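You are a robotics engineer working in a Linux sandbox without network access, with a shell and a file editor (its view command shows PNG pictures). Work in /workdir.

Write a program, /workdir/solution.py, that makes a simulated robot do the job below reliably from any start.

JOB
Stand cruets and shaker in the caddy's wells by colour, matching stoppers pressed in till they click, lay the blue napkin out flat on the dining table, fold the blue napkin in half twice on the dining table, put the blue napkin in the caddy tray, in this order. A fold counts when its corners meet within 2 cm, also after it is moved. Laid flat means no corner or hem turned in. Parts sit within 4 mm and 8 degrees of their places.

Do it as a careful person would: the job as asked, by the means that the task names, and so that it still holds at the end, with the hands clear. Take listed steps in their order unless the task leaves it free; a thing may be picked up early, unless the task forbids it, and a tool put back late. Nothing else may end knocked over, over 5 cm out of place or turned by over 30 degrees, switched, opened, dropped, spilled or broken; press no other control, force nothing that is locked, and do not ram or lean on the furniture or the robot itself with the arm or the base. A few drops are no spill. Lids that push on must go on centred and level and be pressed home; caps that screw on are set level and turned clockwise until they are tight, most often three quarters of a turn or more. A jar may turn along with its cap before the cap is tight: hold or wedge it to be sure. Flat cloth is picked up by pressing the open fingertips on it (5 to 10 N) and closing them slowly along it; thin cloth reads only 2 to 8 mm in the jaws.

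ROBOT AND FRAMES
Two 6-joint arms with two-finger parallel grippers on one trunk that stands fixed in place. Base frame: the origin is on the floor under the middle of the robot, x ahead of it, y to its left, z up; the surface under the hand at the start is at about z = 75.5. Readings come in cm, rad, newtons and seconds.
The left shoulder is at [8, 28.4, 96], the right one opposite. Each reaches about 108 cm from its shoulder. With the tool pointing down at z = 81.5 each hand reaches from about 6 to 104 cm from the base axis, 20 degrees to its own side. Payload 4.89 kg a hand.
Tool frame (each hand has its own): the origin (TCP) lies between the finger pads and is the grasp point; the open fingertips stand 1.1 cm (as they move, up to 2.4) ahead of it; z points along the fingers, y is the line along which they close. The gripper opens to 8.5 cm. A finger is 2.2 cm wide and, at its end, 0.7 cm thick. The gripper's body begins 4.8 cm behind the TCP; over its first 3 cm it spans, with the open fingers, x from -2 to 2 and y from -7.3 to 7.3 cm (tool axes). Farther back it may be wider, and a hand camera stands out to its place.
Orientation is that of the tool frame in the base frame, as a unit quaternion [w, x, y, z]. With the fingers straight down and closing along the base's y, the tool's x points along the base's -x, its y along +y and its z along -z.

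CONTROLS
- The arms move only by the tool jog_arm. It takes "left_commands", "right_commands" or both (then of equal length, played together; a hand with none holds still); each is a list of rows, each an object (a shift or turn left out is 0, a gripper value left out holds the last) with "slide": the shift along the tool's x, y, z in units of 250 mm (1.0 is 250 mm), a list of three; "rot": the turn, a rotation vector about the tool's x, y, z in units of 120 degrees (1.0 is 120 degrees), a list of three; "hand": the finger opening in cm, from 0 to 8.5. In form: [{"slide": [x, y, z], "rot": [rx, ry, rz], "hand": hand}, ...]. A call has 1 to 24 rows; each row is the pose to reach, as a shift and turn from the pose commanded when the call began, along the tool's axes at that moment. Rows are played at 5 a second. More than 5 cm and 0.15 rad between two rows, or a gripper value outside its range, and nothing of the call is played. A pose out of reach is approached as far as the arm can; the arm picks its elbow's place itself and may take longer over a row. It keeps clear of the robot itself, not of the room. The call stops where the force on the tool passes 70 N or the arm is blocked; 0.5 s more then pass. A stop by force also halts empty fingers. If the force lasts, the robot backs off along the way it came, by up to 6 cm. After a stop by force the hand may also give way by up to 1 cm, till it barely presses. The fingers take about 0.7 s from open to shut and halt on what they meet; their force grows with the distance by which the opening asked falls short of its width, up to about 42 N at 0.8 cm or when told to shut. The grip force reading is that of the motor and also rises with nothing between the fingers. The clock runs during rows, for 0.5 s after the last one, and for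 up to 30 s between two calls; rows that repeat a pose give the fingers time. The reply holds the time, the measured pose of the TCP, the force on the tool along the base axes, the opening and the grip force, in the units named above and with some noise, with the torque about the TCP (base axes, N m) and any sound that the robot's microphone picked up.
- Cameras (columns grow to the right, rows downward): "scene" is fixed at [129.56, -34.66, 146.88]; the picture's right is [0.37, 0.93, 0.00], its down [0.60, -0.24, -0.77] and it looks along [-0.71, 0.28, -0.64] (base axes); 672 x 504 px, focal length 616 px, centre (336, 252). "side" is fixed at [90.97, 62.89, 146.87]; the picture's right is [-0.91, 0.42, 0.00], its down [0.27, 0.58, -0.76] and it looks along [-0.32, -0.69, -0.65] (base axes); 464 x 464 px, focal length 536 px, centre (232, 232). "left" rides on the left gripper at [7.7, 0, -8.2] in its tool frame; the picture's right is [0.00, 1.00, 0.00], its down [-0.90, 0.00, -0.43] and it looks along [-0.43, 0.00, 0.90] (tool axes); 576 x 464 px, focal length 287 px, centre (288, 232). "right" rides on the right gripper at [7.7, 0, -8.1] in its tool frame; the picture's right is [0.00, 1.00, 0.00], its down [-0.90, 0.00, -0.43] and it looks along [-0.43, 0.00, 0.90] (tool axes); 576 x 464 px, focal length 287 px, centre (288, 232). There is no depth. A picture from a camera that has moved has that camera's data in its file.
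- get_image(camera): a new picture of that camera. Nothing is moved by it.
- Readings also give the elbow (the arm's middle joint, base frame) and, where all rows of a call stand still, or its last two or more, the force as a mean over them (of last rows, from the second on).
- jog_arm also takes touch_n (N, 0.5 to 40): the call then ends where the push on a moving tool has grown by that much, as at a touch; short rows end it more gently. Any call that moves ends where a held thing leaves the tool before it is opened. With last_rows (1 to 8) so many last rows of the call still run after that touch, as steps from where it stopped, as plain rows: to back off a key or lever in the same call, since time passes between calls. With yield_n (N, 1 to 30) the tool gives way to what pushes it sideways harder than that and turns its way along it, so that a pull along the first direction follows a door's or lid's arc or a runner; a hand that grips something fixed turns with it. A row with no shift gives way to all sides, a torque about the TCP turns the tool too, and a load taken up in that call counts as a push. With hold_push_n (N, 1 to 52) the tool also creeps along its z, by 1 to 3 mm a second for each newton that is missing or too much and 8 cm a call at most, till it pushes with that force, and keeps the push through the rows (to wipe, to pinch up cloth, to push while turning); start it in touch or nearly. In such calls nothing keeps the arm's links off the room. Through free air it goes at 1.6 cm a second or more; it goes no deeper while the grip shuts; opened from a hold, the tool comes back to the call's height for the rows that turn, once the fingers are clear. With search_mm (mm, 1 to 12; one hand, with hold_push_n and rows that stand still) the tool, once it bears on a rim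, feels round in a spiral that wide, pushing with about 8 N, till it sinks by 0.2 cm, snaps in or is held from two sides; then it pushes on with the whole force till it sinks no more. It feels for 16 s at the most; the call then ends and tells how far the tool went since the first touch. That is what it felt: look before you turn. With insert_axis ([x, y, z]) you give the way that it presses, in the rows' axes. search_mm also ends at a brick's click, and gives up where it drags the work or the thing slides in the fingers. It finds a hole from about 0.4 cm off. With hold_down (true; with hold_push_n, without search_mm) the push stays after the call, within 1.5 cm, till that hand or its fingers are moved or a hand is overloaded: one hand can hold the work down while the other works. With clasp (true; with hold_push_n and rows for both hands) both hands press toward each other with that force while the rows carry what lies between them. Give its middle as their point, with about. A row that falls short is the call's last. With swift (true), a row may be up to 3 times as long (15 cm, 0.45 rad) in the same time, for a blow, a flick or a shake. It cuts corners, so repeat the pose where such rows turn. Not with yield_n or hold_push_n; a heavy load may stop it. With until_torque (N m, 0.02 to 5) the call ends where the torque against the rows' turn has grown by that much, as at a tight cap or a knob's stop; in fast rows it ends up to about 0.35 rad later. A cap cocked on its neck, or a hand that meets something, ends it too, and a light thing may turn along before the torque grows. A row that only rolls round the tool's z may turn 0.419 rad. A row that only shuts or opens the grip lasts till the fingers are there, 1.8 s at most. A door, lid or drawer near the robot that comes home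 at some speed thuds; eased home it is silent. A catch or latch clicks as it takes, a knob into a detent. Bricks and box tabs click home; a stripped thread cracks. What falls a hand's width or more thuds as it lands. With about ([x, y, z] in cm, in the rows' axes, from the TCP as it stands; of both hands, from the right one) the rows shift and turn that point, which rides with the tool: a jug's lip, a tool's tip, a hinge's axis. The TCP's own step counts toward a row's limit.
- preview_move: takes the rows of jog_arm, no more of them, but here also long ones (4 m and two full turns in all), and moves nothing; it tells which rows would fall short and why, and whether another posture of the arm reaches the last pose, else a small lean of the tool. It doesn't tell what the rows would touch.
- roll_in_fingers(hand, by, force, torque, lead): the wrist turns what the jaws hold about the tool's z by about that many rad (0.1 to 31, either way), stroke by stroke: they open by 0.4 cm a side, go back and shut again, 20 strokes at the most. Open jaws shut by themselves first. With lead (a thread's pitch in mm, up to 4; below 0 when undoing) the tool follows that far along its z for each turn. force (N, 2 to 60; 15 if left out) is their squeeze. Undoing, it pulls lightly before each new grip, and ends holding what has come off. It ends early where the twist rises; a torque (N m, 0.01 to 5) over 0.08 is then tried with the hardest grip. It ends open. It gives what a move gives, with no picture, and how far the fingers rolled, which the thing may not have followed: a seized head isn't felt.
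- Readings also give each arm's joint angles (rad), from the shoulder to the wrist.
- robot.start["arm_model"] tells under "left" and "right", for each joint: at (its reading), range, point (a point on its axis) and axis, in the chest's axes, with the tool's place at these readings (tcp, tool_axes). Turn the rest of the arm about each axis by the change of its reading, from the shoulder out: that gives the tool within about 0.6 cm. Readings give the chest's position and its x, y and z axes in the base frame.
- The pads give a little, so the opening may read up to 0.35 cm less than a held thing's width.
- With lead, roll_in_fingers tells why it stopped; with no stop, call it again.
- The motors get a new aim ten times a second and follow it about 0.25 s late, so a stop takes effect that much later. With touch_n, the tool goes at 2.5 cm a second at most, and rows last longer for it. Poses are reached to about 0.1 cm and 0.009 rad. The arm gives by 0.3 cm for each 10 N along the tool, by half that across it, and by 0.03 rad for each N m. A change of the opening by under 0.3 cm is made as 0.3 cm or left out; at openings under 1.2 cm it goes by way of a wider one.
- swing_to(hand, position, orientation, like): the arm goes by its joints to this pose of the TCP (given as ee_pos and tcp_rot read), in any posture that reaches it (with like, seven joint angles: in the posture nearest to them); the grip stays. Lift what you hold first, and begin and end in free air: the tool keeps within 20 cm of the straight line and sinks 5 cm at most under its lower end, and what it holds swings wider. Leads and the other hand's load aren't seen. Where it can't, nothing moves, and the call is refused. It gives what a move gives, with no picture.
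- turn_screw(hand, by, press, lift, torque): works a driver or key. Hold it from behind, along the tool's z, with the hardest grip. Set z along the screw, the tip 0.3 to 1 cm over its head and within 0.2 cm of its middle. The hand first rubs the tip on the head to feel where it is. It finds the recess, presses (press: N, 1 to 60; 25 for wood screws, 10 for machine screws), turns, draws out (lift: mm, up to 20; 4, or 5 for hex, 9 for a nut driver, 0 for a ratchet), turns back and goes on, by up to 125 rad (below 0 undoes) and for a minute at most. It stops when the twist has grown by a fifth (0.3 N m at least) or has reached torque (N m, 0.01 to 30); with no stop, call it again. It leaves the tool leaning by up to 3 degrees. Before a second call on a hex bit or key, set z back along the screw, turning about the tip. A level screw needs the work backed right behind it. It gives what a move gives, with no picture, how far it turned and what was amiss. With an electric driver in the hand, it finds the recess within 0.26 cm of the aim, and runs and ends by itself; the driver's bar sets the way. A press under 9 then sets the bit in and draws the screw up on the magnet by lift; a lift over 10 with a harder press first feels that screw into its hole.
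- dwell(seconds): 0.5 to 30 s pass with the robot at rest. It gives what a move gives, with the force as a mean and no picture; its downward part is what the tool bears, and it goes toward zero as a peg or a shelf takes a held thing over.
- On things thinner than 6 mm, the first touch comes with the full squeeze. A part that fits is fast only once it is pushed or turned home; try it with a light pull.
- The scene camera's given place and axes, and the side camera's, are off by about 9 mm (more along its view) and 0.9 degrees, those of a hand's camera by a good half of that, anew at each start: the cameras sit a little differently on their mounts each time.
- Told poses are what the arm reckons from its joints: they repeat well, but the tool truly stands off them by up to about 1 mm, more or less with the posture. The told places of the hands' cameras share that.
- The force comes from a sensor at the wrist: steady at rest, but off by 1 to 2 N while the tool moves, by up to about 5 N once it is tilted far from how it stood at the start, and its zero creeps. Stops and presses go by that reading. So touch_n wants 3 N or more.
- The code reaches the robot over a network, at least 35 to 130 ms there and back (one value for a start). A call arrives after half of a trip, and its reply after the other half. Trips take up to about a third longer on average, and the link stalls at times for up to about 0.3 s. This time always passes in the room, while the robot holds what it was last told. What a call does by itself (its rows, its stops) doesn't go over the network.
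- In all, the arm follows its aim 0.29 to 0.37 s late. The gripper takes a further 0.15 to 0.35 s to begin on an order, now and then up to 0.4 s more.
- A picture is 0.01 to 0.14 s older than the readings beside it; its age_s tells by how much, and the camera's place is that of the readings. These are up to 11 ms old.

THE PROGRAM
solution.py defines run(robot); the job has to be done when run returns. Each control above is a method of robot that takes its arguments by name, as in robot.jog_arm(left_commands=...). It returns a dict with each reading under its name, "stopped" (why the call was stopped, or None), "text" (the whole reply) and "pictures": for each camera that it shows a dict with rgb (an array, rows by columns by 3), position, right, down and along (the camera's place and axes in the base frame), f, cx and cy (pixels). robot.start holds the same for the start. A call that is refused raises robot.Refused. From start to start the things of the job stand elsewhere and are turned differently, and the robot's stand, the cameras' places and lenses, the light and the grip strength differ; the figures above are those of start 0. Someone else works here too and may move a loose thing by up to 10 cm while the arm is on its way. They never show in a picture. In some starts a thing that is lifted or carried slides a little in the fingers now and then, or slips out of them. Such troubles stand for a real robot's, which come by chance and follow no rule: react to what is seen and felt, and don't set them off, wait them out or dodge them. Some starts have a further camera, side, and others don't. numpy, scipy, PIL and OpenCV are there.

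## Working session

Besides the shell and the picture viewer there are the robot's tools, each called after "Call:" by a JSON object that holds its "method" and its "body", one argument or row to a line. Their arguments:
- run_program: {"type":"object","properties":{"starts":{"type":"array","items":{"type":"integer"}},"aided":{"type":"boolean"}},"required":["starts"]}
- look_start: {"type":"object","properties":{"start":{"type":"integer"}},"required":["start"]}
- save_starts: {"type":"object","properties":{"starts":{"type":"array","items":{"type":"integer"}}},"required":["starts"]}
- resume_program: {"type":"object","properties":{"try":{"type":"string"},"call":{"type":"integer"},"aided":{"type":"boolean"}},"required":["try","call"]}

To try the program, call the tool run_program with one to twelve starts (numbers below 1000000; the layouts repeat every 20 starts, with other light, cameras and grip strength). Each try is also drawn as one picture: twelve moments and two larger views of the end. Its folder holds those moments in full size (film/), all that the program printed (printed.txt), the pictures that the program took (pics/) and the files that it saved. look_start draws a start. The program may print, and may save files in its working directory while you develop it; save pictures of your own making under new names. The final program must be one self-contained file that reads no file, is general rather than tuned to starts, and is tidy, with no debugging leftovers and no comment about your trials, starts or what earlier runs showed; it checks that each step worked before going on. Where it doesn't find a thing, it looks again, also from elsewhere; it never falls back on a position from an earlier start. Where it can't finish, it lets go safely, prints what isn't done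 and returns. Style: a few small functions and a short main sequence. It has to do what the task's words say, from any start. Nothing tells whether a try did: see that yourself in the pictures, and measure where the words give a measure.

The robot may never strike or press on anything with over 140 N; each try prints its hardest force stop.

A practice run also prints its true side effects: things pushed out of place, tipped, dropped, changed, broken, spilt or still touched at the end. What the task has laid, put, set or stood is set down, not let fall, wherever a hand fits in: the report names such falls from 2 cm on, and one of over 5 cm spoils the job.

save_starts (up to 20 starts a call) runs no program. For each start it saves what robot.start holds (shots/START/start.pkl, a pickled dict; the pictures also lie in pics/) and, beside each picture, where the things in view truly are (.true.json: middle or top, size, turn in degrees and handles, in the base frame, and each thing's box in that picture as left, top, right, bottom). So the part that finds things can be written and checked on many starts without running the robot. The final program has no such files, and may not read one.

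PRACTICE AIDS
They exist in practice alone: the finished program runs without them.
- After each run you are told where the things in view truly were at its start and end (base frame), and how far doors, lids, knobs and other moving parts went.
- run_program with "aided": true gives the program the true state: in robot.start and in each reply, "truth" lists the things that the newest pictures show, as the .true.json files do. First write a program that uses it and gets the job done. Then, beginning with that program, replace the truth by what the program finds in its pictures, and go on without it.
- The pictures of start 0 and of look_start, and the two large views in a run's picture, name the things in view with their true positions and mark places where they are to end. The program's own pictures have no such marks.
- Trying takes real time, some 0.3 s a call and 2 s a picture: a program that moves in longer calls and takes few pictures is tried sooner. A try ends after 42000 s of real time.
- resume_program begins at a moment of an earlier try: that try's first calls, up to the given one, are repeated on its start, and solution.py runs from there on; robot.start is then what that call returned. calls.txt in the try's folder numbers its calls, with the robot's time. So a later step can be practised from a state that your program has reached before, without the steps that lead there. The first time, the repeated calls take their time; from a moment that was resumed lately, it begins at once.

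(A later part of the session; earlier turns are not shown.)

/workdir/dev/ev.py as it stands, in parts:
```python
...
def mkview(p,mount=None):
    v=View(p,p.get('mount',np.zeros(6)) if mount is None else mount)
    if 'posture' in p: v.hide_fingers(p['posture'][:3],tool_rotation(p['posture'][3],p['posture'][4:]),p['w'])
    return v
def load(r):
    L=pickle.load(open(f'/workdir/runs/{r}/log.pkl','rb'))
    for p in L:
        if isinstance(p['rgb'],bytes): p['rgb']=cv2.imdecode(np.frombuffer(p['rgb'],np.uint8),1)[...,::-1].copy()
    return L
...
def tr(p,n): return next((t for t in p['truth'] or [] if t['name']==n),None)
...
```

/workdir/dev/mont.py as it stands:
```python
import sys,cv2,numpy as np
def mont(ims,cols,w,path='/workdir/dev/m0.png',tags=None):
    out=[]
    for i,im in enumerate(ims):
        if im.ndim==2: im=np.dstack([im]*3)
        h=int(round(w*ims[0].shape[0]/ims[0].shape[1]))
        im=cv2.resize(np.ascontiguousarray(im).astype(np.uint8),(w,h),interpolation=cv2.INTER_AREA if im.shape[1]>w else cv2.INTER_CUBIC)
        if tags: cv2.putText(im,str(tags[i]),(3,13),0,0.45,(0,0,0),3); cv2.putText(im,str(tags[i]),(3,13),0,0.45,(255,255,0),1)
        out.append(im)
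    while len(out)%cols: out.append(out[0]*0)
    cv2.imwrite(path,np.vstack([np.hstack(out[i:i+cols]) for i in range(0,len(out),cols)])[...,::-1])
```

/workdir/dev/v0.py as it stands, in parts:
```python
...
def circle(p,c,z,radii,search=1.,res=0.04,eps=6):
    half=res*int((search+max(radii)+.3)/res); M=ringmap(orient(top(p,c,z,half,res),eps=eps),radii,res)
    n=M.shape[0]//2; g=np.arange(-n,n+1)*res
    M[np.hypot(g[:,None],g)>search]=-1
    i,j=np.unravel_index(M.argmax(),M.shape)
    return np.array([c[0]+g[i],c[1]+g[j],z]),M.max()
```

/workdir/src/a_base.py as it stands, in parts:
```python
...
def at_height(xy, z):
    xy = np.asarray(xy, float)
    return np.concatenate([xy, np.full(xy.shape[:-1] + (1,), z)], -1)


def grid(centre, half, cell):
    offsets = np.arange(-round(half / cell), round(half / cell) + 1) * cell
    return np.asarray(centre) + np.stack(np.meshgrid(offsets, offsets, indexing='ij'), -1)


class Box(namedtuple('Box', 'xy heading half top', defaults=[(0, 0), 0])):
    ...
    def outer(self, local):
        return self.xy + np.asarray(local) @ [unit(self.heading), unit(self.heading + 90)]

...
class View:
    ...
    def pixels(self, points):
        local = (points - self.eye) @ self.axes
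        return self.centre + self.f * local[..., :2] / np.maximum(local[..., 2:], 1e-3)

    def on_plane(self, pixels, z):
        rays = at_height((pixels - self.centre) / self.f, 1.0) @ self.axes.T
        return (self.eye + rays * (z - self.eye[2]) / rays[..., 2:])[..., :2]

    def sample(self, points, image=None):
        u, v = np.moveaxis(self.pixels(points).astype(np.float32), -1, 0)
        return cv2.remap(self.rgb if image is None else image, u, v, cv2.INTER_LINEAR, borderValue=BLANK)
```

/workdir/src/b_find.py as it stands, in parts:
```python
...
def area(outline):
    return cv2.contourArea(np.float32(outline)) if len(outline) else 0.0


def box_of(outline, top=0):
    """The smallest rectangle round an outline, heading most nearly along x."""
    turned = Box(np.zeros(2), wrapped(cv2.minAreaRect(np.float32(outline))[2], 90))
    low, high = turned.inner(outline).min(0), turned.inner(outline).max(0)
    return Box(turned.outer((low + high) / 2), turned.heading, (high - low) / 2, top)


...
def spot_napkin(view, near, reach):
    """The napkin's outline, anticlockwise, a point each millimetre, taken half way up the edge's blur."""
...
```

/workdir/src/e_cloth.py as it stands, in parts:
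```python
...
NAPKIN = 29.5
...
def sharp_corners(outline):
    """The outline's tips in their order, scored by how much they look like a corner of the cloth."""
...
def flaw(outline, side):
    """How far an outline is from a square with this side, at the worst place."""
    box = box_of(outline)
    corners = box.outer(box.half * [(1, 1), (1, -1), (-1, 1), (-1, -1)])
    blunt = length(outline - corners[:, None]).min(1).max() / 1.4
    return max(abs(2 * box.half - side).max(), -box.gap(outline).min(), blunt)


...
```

```bash
cd /workdir && cat src/e_cloth.py src/f_main.py
```

```text
# ---- Laying the napkin out flat ----

NAPKIN = 29.5
DIAGONAL = NAPKIN * np.sqrt(2)

Corner = namedtuple('Corner', 'score xy inward')
Bite = namedtuple('Bite', 'xy yaw opening')


def see_napkin(bot, table, height=40):
    table.napkin = find(bot, spot_napkin, 'napkin', height, table.napkin.xy)
    return table.napkin.outline


def napkin_site(table, margin=5):
    """The place between the caddy and the drying tray that leaves the napkin this margin and lies most nearly ahead."""
    x, ys = np.clip(72, table.edge + 20, table.edge + 25), np.linspace(table.caddy.xy[1], table.drying_tray.xy[1], 150)
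    cover = grid((table.edge + 20, 0), NAPKIN / 2, 1).reshape(-1, 2)
    room = [min(box.gap(cover + (0, y)).min() for box in table.holders()) for y in ys]
    return np.array([x, ys[np.argmax(np.minimum(room, margin) - abs(ys) / 100)]])


def sharp_corners(outline):
    """The outline's tips in their order, scored by how much they look like a corner of the cloth."""
    def legs(reach):
        return ((np.roll(outline, turn, 0) - outline) @ [1, 1j] for turn in (-reach, reach))

    (ahead, behind), (near_ahead, near_behind) = legs(30), legs(10)
    wide, narrow = (np.angle(b / a, deg=True) % 360 for a, b in ((ahead, behind), (near_ahead, near_behind)))
    straight = ramp(np.minimum(abs(ahead), abs(behind)), 2.3, 2.85)
    scores = 0.05 + straight * np.exp(-((wide - 88) / 35) ** 2) * ramp(narrow, 145, 115)
    tips = np.flatnonzero((narrow == minimum_filter1d(narrow, 40, mode='wrap')) & (narrow < 165))
    return [Corner(scores[k], outline[k], np.angle(ahead[k], deg=True) + wide[k] / 2) for k in tips]


def best_hem(outline):
    """Score and ends, anticlockwise, of the stretch of the outline that is most likely a whole hem."""
    corners, hems = sharp_corners(outline), [(0, None, None)]
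    for k, first in enumerate(corners):
        between = 0
        for second in corners[k + 1:] + corners[:k]:
            hem = second.xy - first.xy
            fits = np.interp(length(hem), (18, 23, 26, 29, 31, 35), (0, 0.6, 0.65, 1, 1, 0))
            fits *= 0.5 + 0.5 * abs(hem[1]) / length(hem)
            hems.append((first.score * second.score * (1.1 - between) * fits, first, second))
            between = max(between, second.score)
    return max(hems, key=lambda hem: hem[0])


def corners_of(outline):
    """The near right, near left, far left and far right corner."""
    return outline[np.argmax(box_of(outline).inner(outline) @ [[-1, -1, 1, 1], [-1, 1, 1, -1]], 0)]


def flaw(outline, side):
    """How far an outline is from a square with this side, at the worst place."""
    box = box_of(outline)
    corners = box.outer(box.half * [(1, 1), (1, -1), (-1, 1), (-1, -1)])
    blunt = length(outline - corners[:, None]).min(1).max() / 1.4
    return max(abs(2 * box.half - side).max(), -box.gap(outline).min(), blunt)


def touch_down(bot, bites):
    bot.move({hand: [Aim(grip=bite.opening), Aim(z=max(bot.height(hand), 12)), Aim(bite.xy, 12, bite.yaw, UPRIGHT), Aim(z=5)]
              for hand, bite in bites.items()})
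    for hand, bite in bites.items():
        require(bot.go(hand, Aim(z=-0.6 - setback(bite.opening)), step=0.4, touch_n=4), 'a hand found no table')


def gather(bot, bites):
    """Presses the open fingertips on the cloth and closes them slowly along it."""
    touch_down(bot, bites)
    bot.move({hand: [Aim(bite.xy, bot.height(hand) + setback(bite.opening) - setback(grip), grip=grip)
                     for grip in (bite.opening, *np.linspace(bite.opening, 1.3, 6), SHUT, SHUT)]
              for hand, bite in bites.items()}, hold_push_n=13)


def hands_on_cloth(bot, least=THIN):
    """The hands that have at least so much cloth between their fingers."""
    return [hand for hand in HANDS if least < bot.opening(hand) < 1.2]


def holding(bot, hands, least=THIN):
    return set(hands) <= set(hands_on_cloth(bot, least))


def spread_back(bot, ways):
    """Opens the fingers on the table so that the outer one draws the gathered cloth out flat, and lifts them."""
    grips = (SHUT, SHUT, *np.arange(1.3, 4.4, 0.7), *[4.4] * 4)
    bot.move({hand: [Aim(bot.place(hand) + way * grip / 2, grip=grip) for grip in grips] for hand, way in ways.items()},
             step=0.8, hold_push_n=4)
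    bot.move({hand: [Aim(z=12)] for hand in ways}, step=2)


def trail_down(bot, ends, heading, drop, travel, lean=UPRIGHT, floor=0):
    """Lays hanging cloth down by drawing it along the heading; the fingertips stop over the ends."""
    course = ((0, drop + 2), (0.3, 0.85 * drop), (0.6, 0.5 * drop), (0.82, 0.18 * drop), (0.92, 1),
              (1, 0.3 + length(lean) / 60))
    paths = {hand: [Aim(end + (part - 1) * travel * unit(heading), floor + height, lean=lean) for part, height in course]
             for hand, end in ends.items()}
    bot.move({hand: path[:1] for hand, path in paths.items()}, step=2.5)
    bot.move({hand: path[1:] for hand, path in paths.items()}, step=1.8)


def either_side(middle, span, across):
    return {hand: middle + SIDE[hand] * span / 2 * unit(across) for hand in HANDS}


def hang_taut(bot, middle, across, height, longest, yaws):
    """Lifts the napkin and moves the hands apart till it is just taut; returns how far apart they are then."""
    def span():
        return length(bot.place('left') - bot.place('right'))

    def pull():
        bot.wait(0.5)
        require(holding(bot, HANDS), 'the napkin slipped')
        return (bot.force('right') - bot.force('left'))[:2] @ unit(across) / 2

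    ends = either_side(middle, min(span(), longest - 10.5), across)
    bot.move({hand: [Aim(z=12), Aim(xy, height, yaws.get(hand))] for hand, xy in ends.items()}, step=2.5)
    slack = pull()
    bot.move({hand: [Aim(xy)] for hand, xy in either_side(middle, longest, across).items()}, step=0.25, touch_n=3)
    return span() - np.clip(pull() - slack - 0.5, 0, 6) / 5


def take_corners(bot, corners, outward):
    """Gathers up corners; returns for each hand the yaw at which its corner points the outward way.

    Cloth pleats more readily along one diagonal than the other, so a thin bite is repeated crosswise.
    """
    yaws = {}
    for attempt, depth in enumerate((3.25, 3.5, 3.8, 4.1)):
        bites = {}
        for k, (hand, (_, tip, inward)) in enumerate(corners.items()):
            if hand not in hands_on_cloth(bot, FIRM):
                turn = np.clip(wrapped(outward[hand] + 180 - inward), -90, 90)
                yaws[hand] = wrapped(inward + 90 * (attempt + k + 1) + turn / 2, 180) + turn / 2
                bites[hand] = Bite(tip + depth * unit(inward), yaws[hand] - turn, 4)
        gather(bot, bites)
        if holding(bot, corners, FIRM):
            return yaws
    raise Trouble('a corner was not picked up')


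def shake_out(bot, site, first, second):
    """Lifts the napkin by the ends of a hem, so that it falls open, and lays it down on the site."""
    ahead = 1 if second.xy[1] > first.xy[1] else -1
    outward = {hand: bearing((ahead, SIDE[hand])) for hand in HANDS}
    yaws = take_corners(bot, dict(zip(HANDS[::-ahead], (first, second))), outward)
    span = hang_taut(bot, site - (8 * ahead, 0), 90, NAPKIN + 1.7, NAPKIN, yaws)
    trail_down(bot, either_side(site + (10 * ahead, 0), span, 90), 90 - 90 * ahead, NAPKIN - 3, NAPKIN)
    spread_back(bot, {hand: unit(outward[hand]) for hand in HANDS})


def unravel(bot, table):
    """Brings the napkin, which a hand holds anywhere, to lie as a triangle.

    Hanging cloth ends in a corner. The hands take that end in turns till they hold a diagonal.
    """
    site, hand = napkin_site(table), hands_on_cloth(bot)[0]
    for _ in range(5):
        other, way = HANDS[hand == 'left'], 45 * SIDE[hand]
        let_go(bot, other, 3)
        park(bot, other)
        bot.go(hand, Aim(z=12, lean=UPRIGHT), Aim(site, 25), Aim(z=41, yaw=-way), step=2.5)
        trail_down(bot, {hand: site + 17 * unit(way)}, way, 35, 39)
        table.napkin = spot_napkin(look(bot, other, site - 12 * unit(way), 32), site, 8) or table.napkin
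        tip = max(sharp_corners(table.napkin.outline), key=lambda corner: length(corner.xy - bot.place(hand)))
        span = hang_taut(bot, site, way % 180, 26, DIAGONAL, take_corners(bot, {other: tip}, {other: way + 180}))
        if span > DIAGONAL - 10:
            trail_down(bot, either_side(site, span - 2.5, way % 180), -way, 21, 26)
            return spread_back(bot, {each: SIDE[each] * unit(way % 180) for each in HANDS})
        hand = other
    raise Trouble('the corners of the napkin were not found')


def stretch(bot, corners):
    """Draws opposite corners apart with the fingertips till the diagonals have their length."""
    for left, right in sorted((corners[[1, 3]], corners[[2, 0]]), key=lambda pair: length(pair[0] - pair[1])):
        way, slack = unit(bearing(left - right)), DIAGONAL - length(left - right)
        if slack < 0.4:
            continue
        tips = {'left': left - 1.3 * way, 'right': right + 1.3 * way}
        touch_down(bot, {hand: Bite(tip, wrapped(bearing(way), 180), SHUT) for hand, tip in tips.items()})
        bot.move({hand: [Aim(), Aim(tip + SIDE[hand] * way * slack / 2), Aim()] for hand, tip in tips.items()},
                 step=0.4, hold_push_n=4)
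        bot.move({hand: [Aim(z=6)] for hand in HANDS}, step=2)


def lay_flat(bot, table):
    """Shakes out and stretches the napkin till it lies on the free table as a square."""
    flaws, shakes = [], 0
    for _ in range(24):
        if hands_on_cloth(bot):
            unravel(bot, table)
            flaws, shakes = [], 0
        outline = see_napkin(bot, table)
        spread, (score, *hem) = area(outline) / NAPKIN ** 2, best_hem(outline)
        free = min(box.gap(outline).min() for box in table.holders()) > -0.3 and outline[:, 0].min() > table.edge
        flaws.append(flaw(outline, NAPKIN))
        gaining = len(flaws) < 3 or flaws[-1] < flaws[-2] - 0.15
        if free and spread > 0.97 and flaws[-1] < (0.7 if gaining else 1.0):
            return
        if free and spread > 0.84 and gaining:
            stretch(bot, corners_of(outline))
        elif free and score > 0.02 and (shakes == 0 or spread > 0.65 and shakes < 6):
            flaws, shakes = [], shakes + 1
            shake_out(bot, napkin_site(table), *hem)
        else:
            tip = max(sharp_corners(outline), key=lambda corner: corner.score)
            hand = hand_for(tip.xy)
            park(bot, *set(HANDS) - {hand})
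            take_corners(bot, {hand: tip}, {hand: 45 * SIDE[hand]})
    raise Trouble('the napkin does not lie flat')


# ---- Folding and stowing the napkin ----
#
# Fingertips that gather on top of folded cloth leave the lower layers behind. So the first fold
# ends with the hems just over the table's edge, where a finger can scoop up all layers at once.

def let_go(bot, hand, opening):
    """Opens the fingers a little and draws them off the cloth along their length."""
    bot.go(hand, Aim(grip=opening), Aim())
    back = bot.position(hand) + bot.rotation(hand).apply([0, 0, -4])
    bot.go(hand, Aim(back[:2], back[2]), Aim(z=max(back[2], 14.5), lean=UPRIGHT), step=2)


def scoop(bot, edge, y):
    """Brings the right hand's lower finger up under the overhanging hems and shuts the upper one on them."""
    def lower_tip(x, z, grip=7):
        x, z = (edge + x, z) + grip / 2 * unit(42) + setback(grip) * unit(-48)
        return Aim((x, y), z, 90, (-42, 0), grip)

    bot.go('right', lower_tip(-3, 8), lower_tip(-3, 0), lower_tip(-2.5, -3.5), step=3)
    bot.go('right', lower_tip(-0.15, -3.5), lower_tip(-0.15, -0.5), lower_tip(0.3, 0.45), step=0.7)
    bot.go('right', *(lower_tip(0.3, 0.45, grip) for grip in (*np.linspace(6.3, 1.3, 8), SHUT, SHUT)))


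def fold_once(bot, table):
    """Lifts the napkin by its middle line, so that the halves hang together, and lays it along the table's edge.

    The left hand keeps its end of the fold.
    """
    site, corners = napkin_site(table, 1.8), corners_of(table.napkin.outline)
    ends = {'left': corners[[1, 2]].mean(0) + (0.05, 0), 'right': corners[[0, 3]].mean(0) + (0.3, 0)}
    across = bearing(ends['left'] - ends['right'])
    gather(bot, {hand: Bite(end - 2 * SIDE[hand] * unit(across), across - 90 - 90 * SIDE[hand], 4)
                 for hand, end in ends.items()})
    require(holding(bot, HANDS), 'the middle of the napkin was not picked up')
    ys = {hand: site[1] + SIDE[hand] * length(bot.place('left') - bot.place('right')) / 2 for hand in HANDS}
    bot.move({hand: [Aim(z=16.7), Aim((table.edge + 10, y), yaw=-90 * SIDE[hand])] for hand, y in ys.items()}, step=2)
    require(holding(bot, HANDS), 'the napkin slipped')
    trail_down(bot, {hand: np.array([table.edge + 12.7, y]) for hand, y in ys.items()}, 0, 12.7, 17, (30, 0))
    let_go(bot, 'right', 2.5)
    middle = np.array([table.edge + 5, site[1]])
    table.napkin = spot_napkin(look(bot, 'right', middle, 30), middle, 5) or table.napkin
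    hem = corners_of(table.napkin.outline)[:2]
    require(abs(length(hem[1] - hem[0]) - NAPKIN) < 1.2 and abs(hem[:, 0] - table.edge + 0.6).max() < 1,
            'the first fold does not lie along the edge')


def fold_again(bot, table):
    """Rolls the left end of the strip over onto the right one, with a hand at each of its corners."""
    right, left = corners_of(table.napkin.outline)[:2, 1]
    scoop(bot, table.edge, left - 2.3)
    require(holding(bot, HANDS), 'the end of the strip was not picked up')

    def aim(hand, part):
        x, y, z = bot.position(hand)
        roll = min(part / 0.85, 1)
        x -= 0.4 * part + 0.7 * SIDE[hand] * np.sin(np.pi * roll)
        z += np.interp(part, (0, 0.2, 0.4, 0.7, 1), (0, 5.4, 7.2, 5.4, 0.7))
        return Aim((x, y + part * (left + right + 0.3 - 2 * y)), z, SIDE[hand] * (180 * roll - 90), grip=SHUT)

    bot.move({hand: [aim(hand, part) for part in np.arange(1, 11) / 10] for hand in HANDS}, step=1.5)
    bot.go('right', Aim(z=bot.height('right') + 0.3, grip=1.3), Aim(),
           Aim(bot.place('right') - (3.5, 0), lean=(-36, 0)), Aim(z=13, lean=UPRIGHT), step=1)
    let_go(bot, 'left', 2.5)


def fold_twice(bot, table):
    fold_once(bot, table)
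    fold_again(bot, table)
    require(flaw(see_napkin(bot, table, 28), NAPKIN / 2 + 0.4) < 1.5, 'the corners of the folds do not meet')


def stow(bot, table):
    """Carries the folded napkin by its corners, tilted so that it hangs flat, and trails it across the caddy's tray."""
    scoop(bot, table.edge, corners_of(table.napkin.outline)[0, 1] + 3.3)
    require(holding(bot, ['right']), 'the folded napkin was not picked up')
    start, tilt = bot.place('right'), 28
    bot.go('right', Aim(start + (2, 0), 4.5), Aim(start + (8, 3), 13), Aim(start + (11, 4), 22, lean=(0, tilt)), step=2)
    bot.go('right', Aim(table.caddy.xy, yaw=tilt, lean=tilt * unit(tilt)), step=2.5)
    follow_caddy(bot, table, hidden=0.3)
    tray = Box(table.caddy.xy, wrapped(table.caddy.heading, 90) - 90)
    behind = tray.heading + tilt
    bot.go('right', Aim(yaw=behind + 90))
    trail_down(bot, {'right': tray.outer((-5.7, -4.2))}, behind + 180, 17, 21,
               tilt * unit(behind + 90) - 10 * unit(behind), FLOOR + 0.5)
    let_go(bot, 'right', 2)
    table.napkin = table.napkin._replace(xy=table.caddy.xy)
    outline = see_napkin(bot, table, 28)
    require(table.caddy.gap(outline).max() < 0 and flaw(outline, NAPKIN / 2 + 0.4) < 3, 'the napkin is not neatly in the tray')


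# ---- The job ----

def retried(times, attempt, recover):
    """Makes attempts till one works, recovering after each that does not."""
    for left in reversed(range(times)):
        try:
            return attempt()
        except Trouble:
            recover()
            if not left:
                raise


def run(robot):
    bot = Bot(robot)
    steps = ['bottles in their wells and stoppered', 'napkin laid flat', 'napkin folded twice', 'napkin in the caddy']
    done = 0

    def napkin_steps():
        nonlocal done
        for done, step in enumerate((lay_flat, fold_twice, stow), 1):
            step(bot, table)

    try:
        table = retried(3, partial(survey, bot), partial(park, bot, *HANDS))
        fill_wells(bot, table)
        retried(12, napkin_steps, partial(bot.wait, 1))
    except Trouble as trouble:
        print(f'Stopped because {trouble}. Not done: {"; ".join(steps[done:])}.')
        for hand in HANDS:
            with suppress(Trouble):
                free_hand(bot, hand)
    for hand in HANDS:
        with suppress(Trouble):
            park(bot, hand)
```

```bash
cd /workdir/dev && ls -t | head -60 && cat mk.sh && cat hook.py && cat x_w.py && cat x_res.py && cat x_mnt.py && cat fin.sh && cat ed.py
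```

```text
m0.png
x_w.py
x_mnt.py
t14.py
t13.py
s4.py
mounts.py
hook.py
e46.py
t12.py
e45.py
fin.sh
x_knock.py
t11.py
e44.py
e43.py
t10.py
t9.py
x_r2.py
e42.py
t8.py
x_prev.py
x_res.py
x_cl2.py
stowlog.py
x_gather.py
ng.sh
quick.py
e41.py
s3.py
s2.py
x_cloth.py
ed.py
c1.py
x_survey.py
sh.py
ev.py
nt.sh
mk.sh
ev_old.py
e40.py
e39.py
cl.py
e38.py
e37.py
e36.py
e34.py
e35.py
e33.py
t7.py
t6.py
e32.py
e31.py
e30.py
mock.py
ident.py
t5.py
m1.png
t4.py
mont.py
cd /workdir; cat src/[a-y]_*.py dev/hook.py "${@}" > solution.py; python -m py_compile solution.py


import pickle as _pk, functools as _ft
LOG=[]; TAG=['']; B=[None]
def note(*a): print('%4d'%B[0].robot.n,*[np.round(x,2).tolist() if isinstance(x,(np.ndarray,float,np.floating)) else x for x in a],file=open('notes.txt','a'))
class Count:
    def __init__(s,r): s.r=r; s.n=0
    def __getattr__(s,k):
        a=getattr(s.r,k)
        if k in('start','Refused'): return a
        def f(**o):
            s.n+=1; rep=a(**o)
            if rep.get('stopped') and 'changed' not in rep['stopped'] and 'it sank' not in rep['stopped']: note('STOP',rep['stopped'][:90],rep['left_ee_pos'],rep['right_ee_pos'])
            if rep.get('heard'): note('HEARD',rep['heard'])
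            return rep
        return f
_init=Bot.__init__
def _i(self,r): _init(self,Count(r)); B[0]=self
Bot.__init__=_i
_view=Bot.view
def _logview(self,camera):
    v=_view(self,camera); p=dict(v.picture,cam=camera,tag=TAG[0],truth=self.state.get('truth'),mount=self.mount[camera].copy(),t=self.state['t'],n=self.robot.n)
    if camera in HANDS: p['posture']=self.posture(camera); p['w']=self.opening(camera)
    p['rgb']=cv2.imencode('.jpg',p['rgb'][...,::-1],[cv2.IMWRITE_JPEG_QUALITY,96,cv2.IMWRITE_JPEG_SAMPLING_FACTOR,cv2.IMWRITE_JPEG_SAMPLING_FACTOR_444])[1].tobytes()
    LOG.append(p); return v
Bot.view=_logview
def pic(cam,tag): t=TAG[0]; TAG[0]=tag; v=B[0].view(cam); TAG[0]=t; return v
def truth(n): return next((t for t in B[0].state.get('truth') or [] if t['name']==n),None)
def dump(): _pk.dump(LOG,open('log.pkl','wb'))
def wrap(name,before=None,after=None,tag=None):
    f=globals()[name]
    def g(*a,**k):
        t=TAG[0]
        if tag: TAG[0]=tag(*a,**k) if callable(tag) else tag
        try:
            if before: before(*a,**k)
            r=f(*a,**k)
            if after: after(r,*a,**k)
            return r
        finally: TAG[0]=t
    globals()[name]=g
_ti=Trouble.__init__
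def _t(self,m): _ti(self,m); note('TROUBLE',m[:110])
Trouble.__init__=_t
def gaps(tag):
    t=truth('blue napkin')
    if not t: return
    K=np.array(t['own_corners']); D=length(K[:,None]-K)
    if np.sort(D.ravel())[7]>12: return note('  ',tag,'open',t['lies_open'],'diag',D[0,2],D[1,3])
    if D.max()>20:
        K=K[np.argsort(K[:,1])]; return note('  ',tag,'R',K[:2].ravel()-np.tile([TB[0].edge,0,75.5],2),'L',K[2:].ravel()-np.tile([TB[0].edge,0,75.5],2))
    note('  ',tag,'MAX %.1f'%D.max(),(K-K.mean(0)).round(1)[:,:2].tolist(),'x',K[:,0].mean()-TB[0].edge,'top',t['top_z'])
def err(name,xy):
    t=truth(name); return None if t is None else (np.round(xy-t['centre'][:2],2).tolist(),t['tilt'])
TB=[None]
wrap('survey',tag='survey',after=lambda r,b:(TB.__setitem__(0,r),note('survey t',b.state['t'],'edge',r.edge,r.caddy.xy,float(r.caddy.heading),r.drying_tray.xy,2*r.drying_tray.half,''.join(sorted(r.wells,key=lambda k:r.wells[k][1])))))
wrap('fit_mount',after=lambda r,*a:note('mount',r[0][:3],r[1]))
wrap('locate',tag=lambda b,t,p,*a:'loc '+p.name)
wrap('advance',tag=lambda b,t,h,p,s:'adv '+p.name,before=lambda b,t,h,p,s:note(p.name,h,'%.2f'%s.score,s.xy,s.tilt,s.heading,err(p.name,s.xy)))
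wrap('lower_into',after=lambda r,b,xy,z,m:note('   in',r,b.height('right')-z,b.place('right')-xy,b.heard))
wrap('press_home',after=lambda r,b:note('   press',b.heard))
wrap('see_napkin',tag=lambda b,t,h=40:'flat' if h==40 else 'quarter',after=lambda o,b,t,h=40:(note('nap t',round(b.state['t']),'area',area(o)/NAPKIN**2,'flaw',flaw(o,NAPKIN if h==40 else NAPKIN/2+.4),2*box_of(o).half,box_of(o).xy),gaps('true')))
wrap('gather',after=lambda r,b,q:note('   gather',[(h[0],x.xy.round().tolist(),b.opening(h)) for h,x in q.items()]))
wrap('scoop',before=lambda b,e,y:gaps('pre'),after=lambda r,b,e,y:(pic('right','scoop'),note('   scoop',b.opening('right'),b.force('right')),gaps('post')))
wrap('unravel',tag='kite',before=lambda b,t:note('UNRAVEL',hands_on_cloth(b)))
wrap('shake_out',before=lambda b,s,p,q:note('   shake %.2f %.2f'%(p.score,q.score),length(p.xy-q.xy),[round(float(length(np.array(truth('blue napkin')['own_corners'])[:,:2]-c.xy).min()),1) for c in (p,q)] if truth('blue napkin') else ''))
wrap('hang_taut',after=lambda r,*a:(note('   taut',r),pic('scene','taut')))
def _cerr(r,b,t,**k):
    c=truth('caddy tray')
    if c and length(t.caddy.xy-c['top'][:2])>.8: note('   caddy off',t.caddy.xy-c['top'][:2])
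wrap('follow_caddy',after=_cerr)
wrap('fold_once',tag='strip'); wrap('stow',tag='stow')
_run=run
def run(robot):
    try: _run(robot)
    finally: dump()
def run(robot):
    bot,table=restore(robot)
    def Z(tag,k=2): pic('scene','s'); K=np.array(truth('blue napkin')['own_corners']); note(tag,K[:,2]-75.6); return K[k,:2]
    try:
        t=Z('start'); way=unit(45)
        for yaw in (-45,135): closeup(bot,'left',t-2*way,yaw-90 if yaw>0 else yaw-90+0)
        for inset,push,n in ((0.6,22,4),(2.2,22,4)):
            touch_down(bot,{'left':Bite(t-inset*way,-45,SHUT)})
            for _ in range(n): bot.go('left',*[Aim()]*24,hold_push_n=push)
            bot.go('left',Aim(z=6),step=2); bot.wait(2); t=Z((inset,push))
        park(bot,'left')
        for hold in (0,10,30):
            t=Z('pre',0); inward=48
            gather(bot,{'right':Bite(t+3.25*unit(inward),inward,4)}); w=bot.opening('right')
            if hold: bot.wait(hold)
            touch=bot.place('right'); grips=(SHUT,*np.arange(1.3,4.4,.7),4.4,4.4)
            bot.go('right',*[Aim(grip=g) for g in grips],hold_push_n=4); bot.go('right',Aim(z=12),step=2); bot.wait(1); Z(('bite',hold,w))
        closeup(bot,'right',t+2*unit(45),45)
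    except Trouble: pass
    finally: dump()
def table_from_truth(bot):
    T={}
    for c in ('scene','right'): pic(c,'s'); T.update({t['name']:t for t in bot.state['truth']})
    c,y=T['caddy tray'],T['yellow drying tray']
    table=Table(Box(np.array(c['top'][:2]),c['yaw']+90,TRAY_HALF+WALL,RIM),Box(np.array(y['centre'][:2]),y['yaw']+90,np.array([12.5,10]),1.1),Cloth(np.array(T['blue napkin']['centre'][:2]),None))
    table.edge=T['dining table']['top'][0]-42.57; TB[0]=table
    return table
def restore(robot):
    bot=Bot(robot)
    for k,v in {'scene': [0.0, 0.0, 0.0, 0.0, 0.0, 0.0], 'right': [-0.31557062118697937, 0.2375235070364085, 1.0485835555396255, -0.0048927329779059935, 0.0016344909213905734, 0.0042642657260283335], 'left': [0.3277921506841495, 0.544630202415847, -0.30680839334882937, -0.007022730651189008, 0.013401822619877822, 0.0025295111968672416]}.items(): bot.mount[k]=np.array(v)
    return bot,table_from_truth(bot)
def closeup(bot,hand,xy,yaw,tag='close',lean=25,z=4):
    bot.go(hand,Aim(z=max(bot.height(hand),12)),Aim(xy+unit(yaw)*1.0,12,yaw,UPRIGHT,OPEN)); bot.go(hand,Aim(z=z),Aim()); pic(hand,tag); bot.go(hand,Aim(z=12))
# very compact whole-run notes
r=$1; shift
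for s in "$@"; do echo "== $s $(cat /workdir/runs/${r}_start$s/printed.txt | head -3)"; awk '
/ mount /{ if ($NF<0.85) print; next }
/ survey t /{ printf "survey %s edge %s | ", $4,$6; next }
/ (left|right) 0\.[0-9][0-9] \[/{ n[$2 $3]++; if (n[$2 $3]>2 || $8!=0) printf "%s:%s %s %s tilt%s | ",$1,$2,$3,$4,$8; next }
/in True/{ if ($4>0.3 || $4<-0.3) printf "%s | ",$0; next }
/press snap/{next}
/HEARD snap/{next}
/ post /{next}
/ pre R/{next}
/true open/{next}
/ shake /{next}
/STOP/{next}
/ nap t /{ printf "%s:t%s A%s F%s | ", $1,$4,$6,$8; next }
/gather/{ gsub(/\[[0-9. ,-]*\],/,""); gsub(/[][(),\x27]/,""); $1=""; $2="g"; printf "%s | ",$0; next }
/MAX/{ printf "%s %s | ",$2,$4; next }
/scoop/{ printf "sc %s | ",$3; next }
/TROUBLE/{ printf "%s | ",substr($0,1,70); next }
{printf "%s | ",$0}
END{print ""}' /workdir/runs/${r}_start$s/notes.txt | sed -E 's/ +/ /g'; done
import re
def sub(f,a,b,n=1):
    f='/workdir/'+f; s=open(f).read(); assert s.count(a)>=1,(f,a); open(f,'w').write(s.replace(a,b) if n==0 else s.replace(a,b,n))
def fn(f,name,new):
    """replace top-level function"""
    f='/workdir/'+f; s=open(f).read(); m=re.search(r'^def %s\(.*?(?=\n\n\n|\Z)'%name,s,re.S|re.M); assert m,name
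    t=s[:m.start()]+new.strip('\n')+s[m.end():] if new else s[:m.start()]+s[m.end()+3:]
    open(f,'w').write(t.rstrip('\n')+'\n')
```

```bash
cd /workdir && ls | head -30; ls -d */ ; ls tries 2>/dev/null | tail -40; cat dev/ev.py; cat dev/s2.py; cat dev/s4.py; cat dev/t13.py
```

```text
__pycache__
dev
pics
runs
shots
solution.py
src
src_old
start0
__pycache__/
dev/
pics/
runs/
shots/
src/
src_old/
start0/
import sys,pickle,glob,time; sys.path.insert(0,'/workdir/dev')
from mont import *
import os
for f in sorted(glob.glob('/workdir/src/[a-y]_*.py')): exec(compile(open(f).read(),f,'exec'))
cv2.setNumThreads(1)
PARTS={p.name:p for p in BOTTLES+STOPPERS}
def mkview(p,mount=None):
    v=View(p,p.get('mount',np.zeros(6)) if mount is None else mount)
    if 'posture' in p: v.hide_fingers(p['posture'][:3],tool_rotation(p['posture'][3],p['posture'][4:]),p['w'])
    return v
def load(r):
    L=pickle.load(open(f'/workdir/runs/{r}/log.pkl','rb'))
    for p in L:
        if isinstance(p['rgb'],bytes): p['rgb']=cv2.imdecode(np.frombuffer(p['rgb'],np.uint8),1)[...,::-1].copy()
    return L
def runs(r): return sorted((f.split('/')[-2] for x in r.split(',') for f in glob.glob(f'/workdir/runs/{x}*/log.pkl')),key=lambda f:int(f.split('start')[1]))
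def tr(p,n): return next((t for t in p['truth'] or [] if t['name']==n),None)
def crop(v,xy,z,s=None,shape=None,half=6):
    G=at_height(grid(xy,half,half/60),z); im=v.sample(G).copy()
    if s is not None:
        sh,_=draw(v,shape,at_height(s.xy,z),s.tilt,s.heading,G,half/60)
        e=(cv2.dilate(sh,np.ones((2,2)))!=cv2.erode(sh,np.ones((2,2)))); im[e]=im[e]//2+[0,127,127]
    return im
from ev import *
# s2.py run start:n,... width cols half
run=sys.argv[1]; ims=[];T=[]; half=float(sys.argv[5]) if len(sys.argv)>5 else 22
C={}
for it in sys.argv[2].split(','):
    s,n=it.split(':'); L=C.setdefault(s,None) or load(f'{run}_start{s}'); C[s]=L
    p=min(L,key=lambda p:abs(p['n']-int(n))); v=mkview(p); t=tr(p,'blue napkin')
    c=np.array(t['centre'])-(0,0,75.5) if t else np.array([65,0,.5])
    if p['cam'] in HANDS and p['posture'][2]>10:
        im=v.sample(at_height(grid(c[:2],half,half/200)[::-1,::-1],.3))
        for q in (t or {}).get('own_corners',[]):
            u=200-(v.on_plane(v.pixels(np.array(q)-(0,0,75.5)),.3)-c[:2])*200/half; cv2.circle(im,(int(u[1]),int(u[0])),5,(255,255,0),1)
    elif p['cam'] in HANDS: im=v.rgb[:,56:520]
    else: im=cv2.getRectSubPix(v.rgb,(int(2*half*v.f/length(c-v.eye)),)*2,tuple(map(float,v.pixels(c))))
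    ims.append(im); T.append(it)
ims[0]=cv2.resize(ims[0],(300,300))
mont(ims,int(sys.argv[4]),int(sys.argv[3]),tags=T)
from ev import *
# s4.py run width cols [tags] : all logged pictures after resume (flat rectified, close raw crop)
L=[p for p in load(sys.argv[1]) if p['tag'] in (sys.argv[4] if len(sys.argv)>4 else 'flat,close').split(',')]; ims=[];T=[]
for k,p in enumerate(L):
    v=mkview(p); t=tr(p,'blue napkin')
    if p['tag']=='flat':
        if k+1<len(L) and L[k+1]['tag']=='flat' and L[k+1]['n']-p['n']<=2: continue
        c=np.array(t['centre'][:2]); im=v.sample(at_height(grid(c,20,.1)[::-1,::-1],.3))
        for q in t['own_corners']:
            u=200-(v.on_plane(v.pixels(np.array(q)-(0,0,75.5)),.3)-c)*10; cv2.circle(im,(int(u[1]),int(u[0])),5,(255,255,0),1)
    else:
        im=v.rgb.copy()
        for q in (t or {}).get('own_corners',[]): cv2.circle(im,tuple(int(a) for a in v.pixels(np.array(q)-(0,0,75.5))),3,(255,255,0),1)
        im=cv2.resize(im[110:390,148:428],(401,401))
    ims.append(im); T.append(str(p['n']))
mont(ims,int(sys.argv[3]),int(sys.argv[2]),tags=T)
from ev import *
ims=[];T=[]
for r in runs(sys.argv[1]):
    L=load(r); out=[]; first=None
    for k,p in enumerate(L):
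        t=tr(p,'blue napkin')
        if p['tag']=='quarter' and t and (k+1==len(L) or L[k+1]['tag']!='quarter'):
            K=np.array(t['own_corners'])-(0,0,75.5); 
            if K[:,0].max()-K[:,0].min()>5: continue
            out.append('%.1f/%.1f '%(length(K[:,None]-K).max(),length(K[:,None,:2]-K[:,:2]).max())+' '.join('(%.1f %.1f %.1f)'%(*(q[:2]-K[0,:2]),q[2]) for q in K)); 
            if first is None: first=p; out[-1]+=' x%.1f'%wrapped(K[0,0]-42.43,5)
            if len(out)==2: break
    print(r[4:],' || '.join(out))
    if first and r.split('start')[1] in sys.argv[2].split(','):
        v=mkview(first); K=np.array(tr(first,'blue napkin')['own_corners'])-(0,0,75.5); c=K[:,:2].mean(0)+(6,6); im=v.sample(at_height(grid(c,11,.055)[::-1,::-1],.3))
        for j,q in enumerate(K):
            u=200-(v.on_plane(v.pixels(q),.3)-c)/.055; cv2.circle(im,(int(u[1]),int(u[0])),4,[(255,255,0),(255,0,0),(0,255,0),(255,255,255)][j],1)
        ims.append(im); T.append(r)
if ims: mont(ims,4,330,tags=T)
```

```bash
cd /workdir/dev && cat > t15.py <<'E'
from ev import *
ims=[];T=[]
for s,n in ((37,346),(36,333)):
    L=load(f'049_start{s}'); 
    P=[p for p in L if p['tag']=='flat' and p['n']<=n+1]
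    for p in (P[-3],P[-1]):
        v=mkview(p); t=tr(p,'blue napkin'); c=np.array(t['centre'][:2]); o=spot_napkin(v,c,13).outline
        im=v.sample(at_height(grid(c,20,.08)[::-1,::-1],.3)).copy()
        def U(q): u=250-(q-c)/.08; return int(u[1]),int(u[0])
        for q in t['own_corners']: cv2.circle(im,U(v.on_plane(v.pixels(np.array(q)-(0,0,75.5)),.3)),5,(255,255,0),1)
        for k in sharp_corners(o): cv2.circle(im,U(k.xy),3,(255,0,0),-1)
        b=box_of(o); cv2.polylines(im,[np.int32([U(q) for q in b.outer(NAPKIN/2*np.array([(1,1),(1,-1),(-1,-1),(-1,1)]))])],True,(0,255,0),1)
        ims.append(im); T.append(f"{s}:{p['n']} F{flaw(o,NAPKIN):.2f} open {t['lies_open']}")
        print(T[-1],2*b.half,area(o)/NAPKIN**2)
mont(ims,4,400,tags=T)
E
python t15.py
```

```text
37:335 F5.90 open 0.85 [28.93748415 30.21002155] 0.8507938898556623
37:346 F2.02 open 0.91 [28.87354056 30.17132267] 0.9004430655149565
36:322 F2.22 open 0.93 [29.80242998 29.79686686] 0.9375328715917494
36:333 F1.33 open 0.98 [30.08910902 29.8432227 ] 0.9831455932764069
```

View /workdir/dev/m0.png

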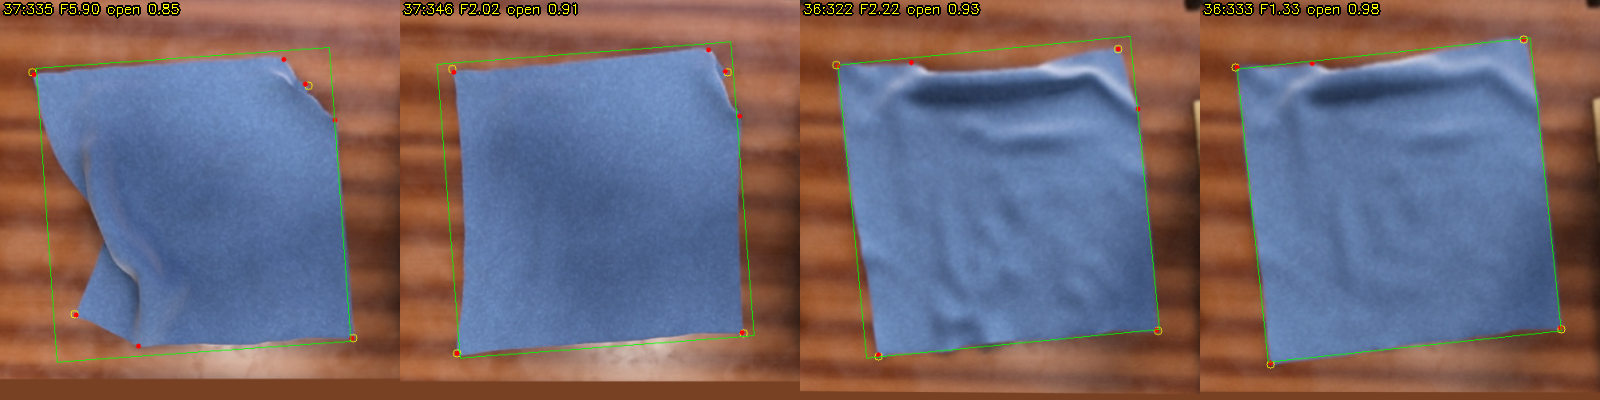

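```bash
cd /workdir/runs && for r in 036 037 038 039 040 041 042 043 044 045 046 047 049; do n=$(ls -d ${r}_* 2>/dev/null | wc -l); echo "-- $r n=$n"; for d in ${r}_*; do f=$(grep -m1 -E "TROUBLE|UNRAVEL" $d/notes.txt 2>/dev/null | cut -c1-90); [ -n "$f" ] && echo "   ${d#*_} $f"; done; done 2>/dev/null | head -90
```

```text
-- 036 n=2
   start4   18 TROUBLE an arm did not get to where it was sent
-- 037 n=12
   start15  310 TROUBLE an arm did not get to where it was sent
   start2  264 TROUBLE the black stopper is not in the fingers
   start3  357 TROUBLE the red stopper was not found
   start4  290 TROUBLE stopped in row 3 (left hand): the held thing left the tool; the commanded pos
   start5  126 TROUBLE the soy cruet was not found
   start6  292 TROUBLE stopped in row 19 (left hand): the held thing left the tool; the commanded po
   start9   86 TROUBLE the drying tray was not found
-- 038 n=9
   start11   57 TROUBLE the black stopper was not found
   start13   70 TROUBLE stopped in row 6 (left hand): the force on the tool passed its limit at 78 N 
   start16   62 TROUBLE the red stopper was not found
   start17   53 TROUBLE the red stopper was not found
   start18   51 TROUBLE the red stopper was not found
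   start19   51 TROUBLE the red stopper was not found
   start5   61 TROUBLE the soy cruet was not found
   start9   22 TROUBLE the drying tray was not found
-- 039 n=8
   start0   28 TROUBLE emulated loss left
   start12   28 TROUBLE emulated loss left
   start13   28 TROUBLE emulated loss right
   start18   28 TROUBLE emulated loss left
   start2   28 TROUBLE emulated loss right
   start7   28 TROUBLE emulated loss left
   start8   28 TROUBLE emulated loss left
   start9   28 TROUBLE emulated loss left
-- 040 n=8
   start0   32 TROUBLE emulated loss left
   start12   28 TROUBLE the napkin slipped
   start13   35 TROUBLE emulated loss right
   start18   32 TROUBLE emulated loss left
   start2   32 TROUBLE emulated loss right
   start7   32 TROUBLE emulated loss left
   start8   35 TROUBLE emulated loss left
   start9   35 TROUBLE emulated loss left
-- 041 n=12
   start10   27 TROUBLE stopped in row 4 (left hand): the held thing left the tool; the commanded pos
   start13   79 TROUBLE the napkin slipped
   start7   78 TROUBLE an arm did not get to where it was sent
-- 042 n=10
   start6   88 TROUBLE the napkin slipped
-- 043 n=12
   start13  137 TROUBLE an arm did not get to where it was sent
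   start15  156 TROUBLE an arm did not get to where it was sent
   start16  203 UNRAVEL ['right']
   start9  165 TROUBLE an arm did not get to where it was sent
-- 044 n=1
-- 045 n=1
-- 046 n=1
-- 047 n=1
-- 049 n=12
   start20  425 TROUBLE the caddy was lost from sight
   start22  136 TROUBLE stopped in row 6 (right hand): the held thing left the tool; the commanded po
   start23  183 TROUBLE stopped in row 8 (right hand): the held thing left the tool; the commanded po
   start24  156 TROUBLE the sesame shaker is not in the fingers
   start29  218 TROUBLE the red stopper is not in the fingers
   start33  350 TROUBLE the caddy was lost from sight
   start34  176 TROUBLE the sesame shaker is not in the fingers
   start35  360 TROUBLE the caddy was lost from sight
   start36  223 TROUBLE the red stopper is not in the fingers
   start37  640 UNRAVEL ['left']
```

```bash
cd /workdir/dev && sh fin.sh 049 36 | cut -c1-2500; cat x_cl2.py
```

```text
== 36 Stopped because the napkin was not found. Not done: napkin laid flat; napkin folded twice; napkin in the caddy.
survey 157.8 edge 42.47 | 223 TROUBLE the red stopper is not in the fingers | 230:red stopper right tilt63 | 242:red stopper right tilt63 | 253:red stopper right tilt0 | 302:t675 A0.33 F10.19 | g r 0.24 l 0.21 | 310 taut 22.22 | 322:t729 A0.94 F2.17 | 333:t755 A0.98 F1.33 | 344:t780 A0.99 F1.32 | g l 0.45 r 0.38 | 349 TROUBLE stopped in row 3 (left hand): the held thing left the too | 350 UNRAVEL ['right'] | g l 0.56 | 366 taut 32.4 | 377:t876 A0.44 F11.84 | g l 0.38 r 0.77 | 385 taut 19.51 | 397:t928 A0.56 F6.85 | g r 0.35 | 400 UNRAVEL ['right'] | g l 0.17 | g l 0.59 | 419 taut 28.0 | g r 0.32 | 436 taut 28.38 | g l 0.49 | 454 taut 27.97 | g r 0.49 | 472 taut 26.68 | g l 0.38 | 490 taut 25.39 | 491 TROUBLE the corners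 of the napkin were not found | 492 UNRAVEL ['left', 'right'] | g r 0.59 | 509 taut 25.96 | g l 0.28 | 527 taut 24.21 | g r 0.35 | 545 taut 25.55 | g l 0.24 | 563 taut 29.08 | g r 0.21 | 581 taut 30.41 | 582 TROUBLE the corners of the napkin were not found | 583 UNRAVEL ['left', 'right'] | g r 0.24 | 599 taut 29.21 | 603 TROUBLE stopped in row 9 (right hand): the held thing left the to | 674 TROUBLE the napkin was not found | 745 TROUBLE the napkin was not found | 816 TROUBLE the napkin was not found | 887 TROUBLE the napkin was not found | 958 TROUBLE the napkin was not found | 1029 TROUBLE the napkin was not found | 1100 TROUBLE the napkin was not found | 1171 TROUBLE the napkin was not found | 
_sn=see_napkin
def see_napkin(bot,table,h=40):
    o=_sn(bot,table,h)
    if bot.state['t']>620 and h==40: raise Trouble('time up')
    return o
def run(robot):
    bot=Bot(robot)
    k=int(bot.robot.start['left_ee_pos'][0]*100+bot.robot.start['right_ee_pos'][1]*100)%2
    VAR[1]=(1.3,3)[k]; note('VAR',VAR)
    try:
        table=survey(bot)
        for k in range(8):
            try:
                if bot.state['t']>620: break
                lay_flat(bot,table); fold_twice(bot,table)
            except Trouble: bot.wait(1); continue
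            stow(bot,table); break
        park(bot,*HANDS)
    except Trouble: pass
    finally: dump()
```

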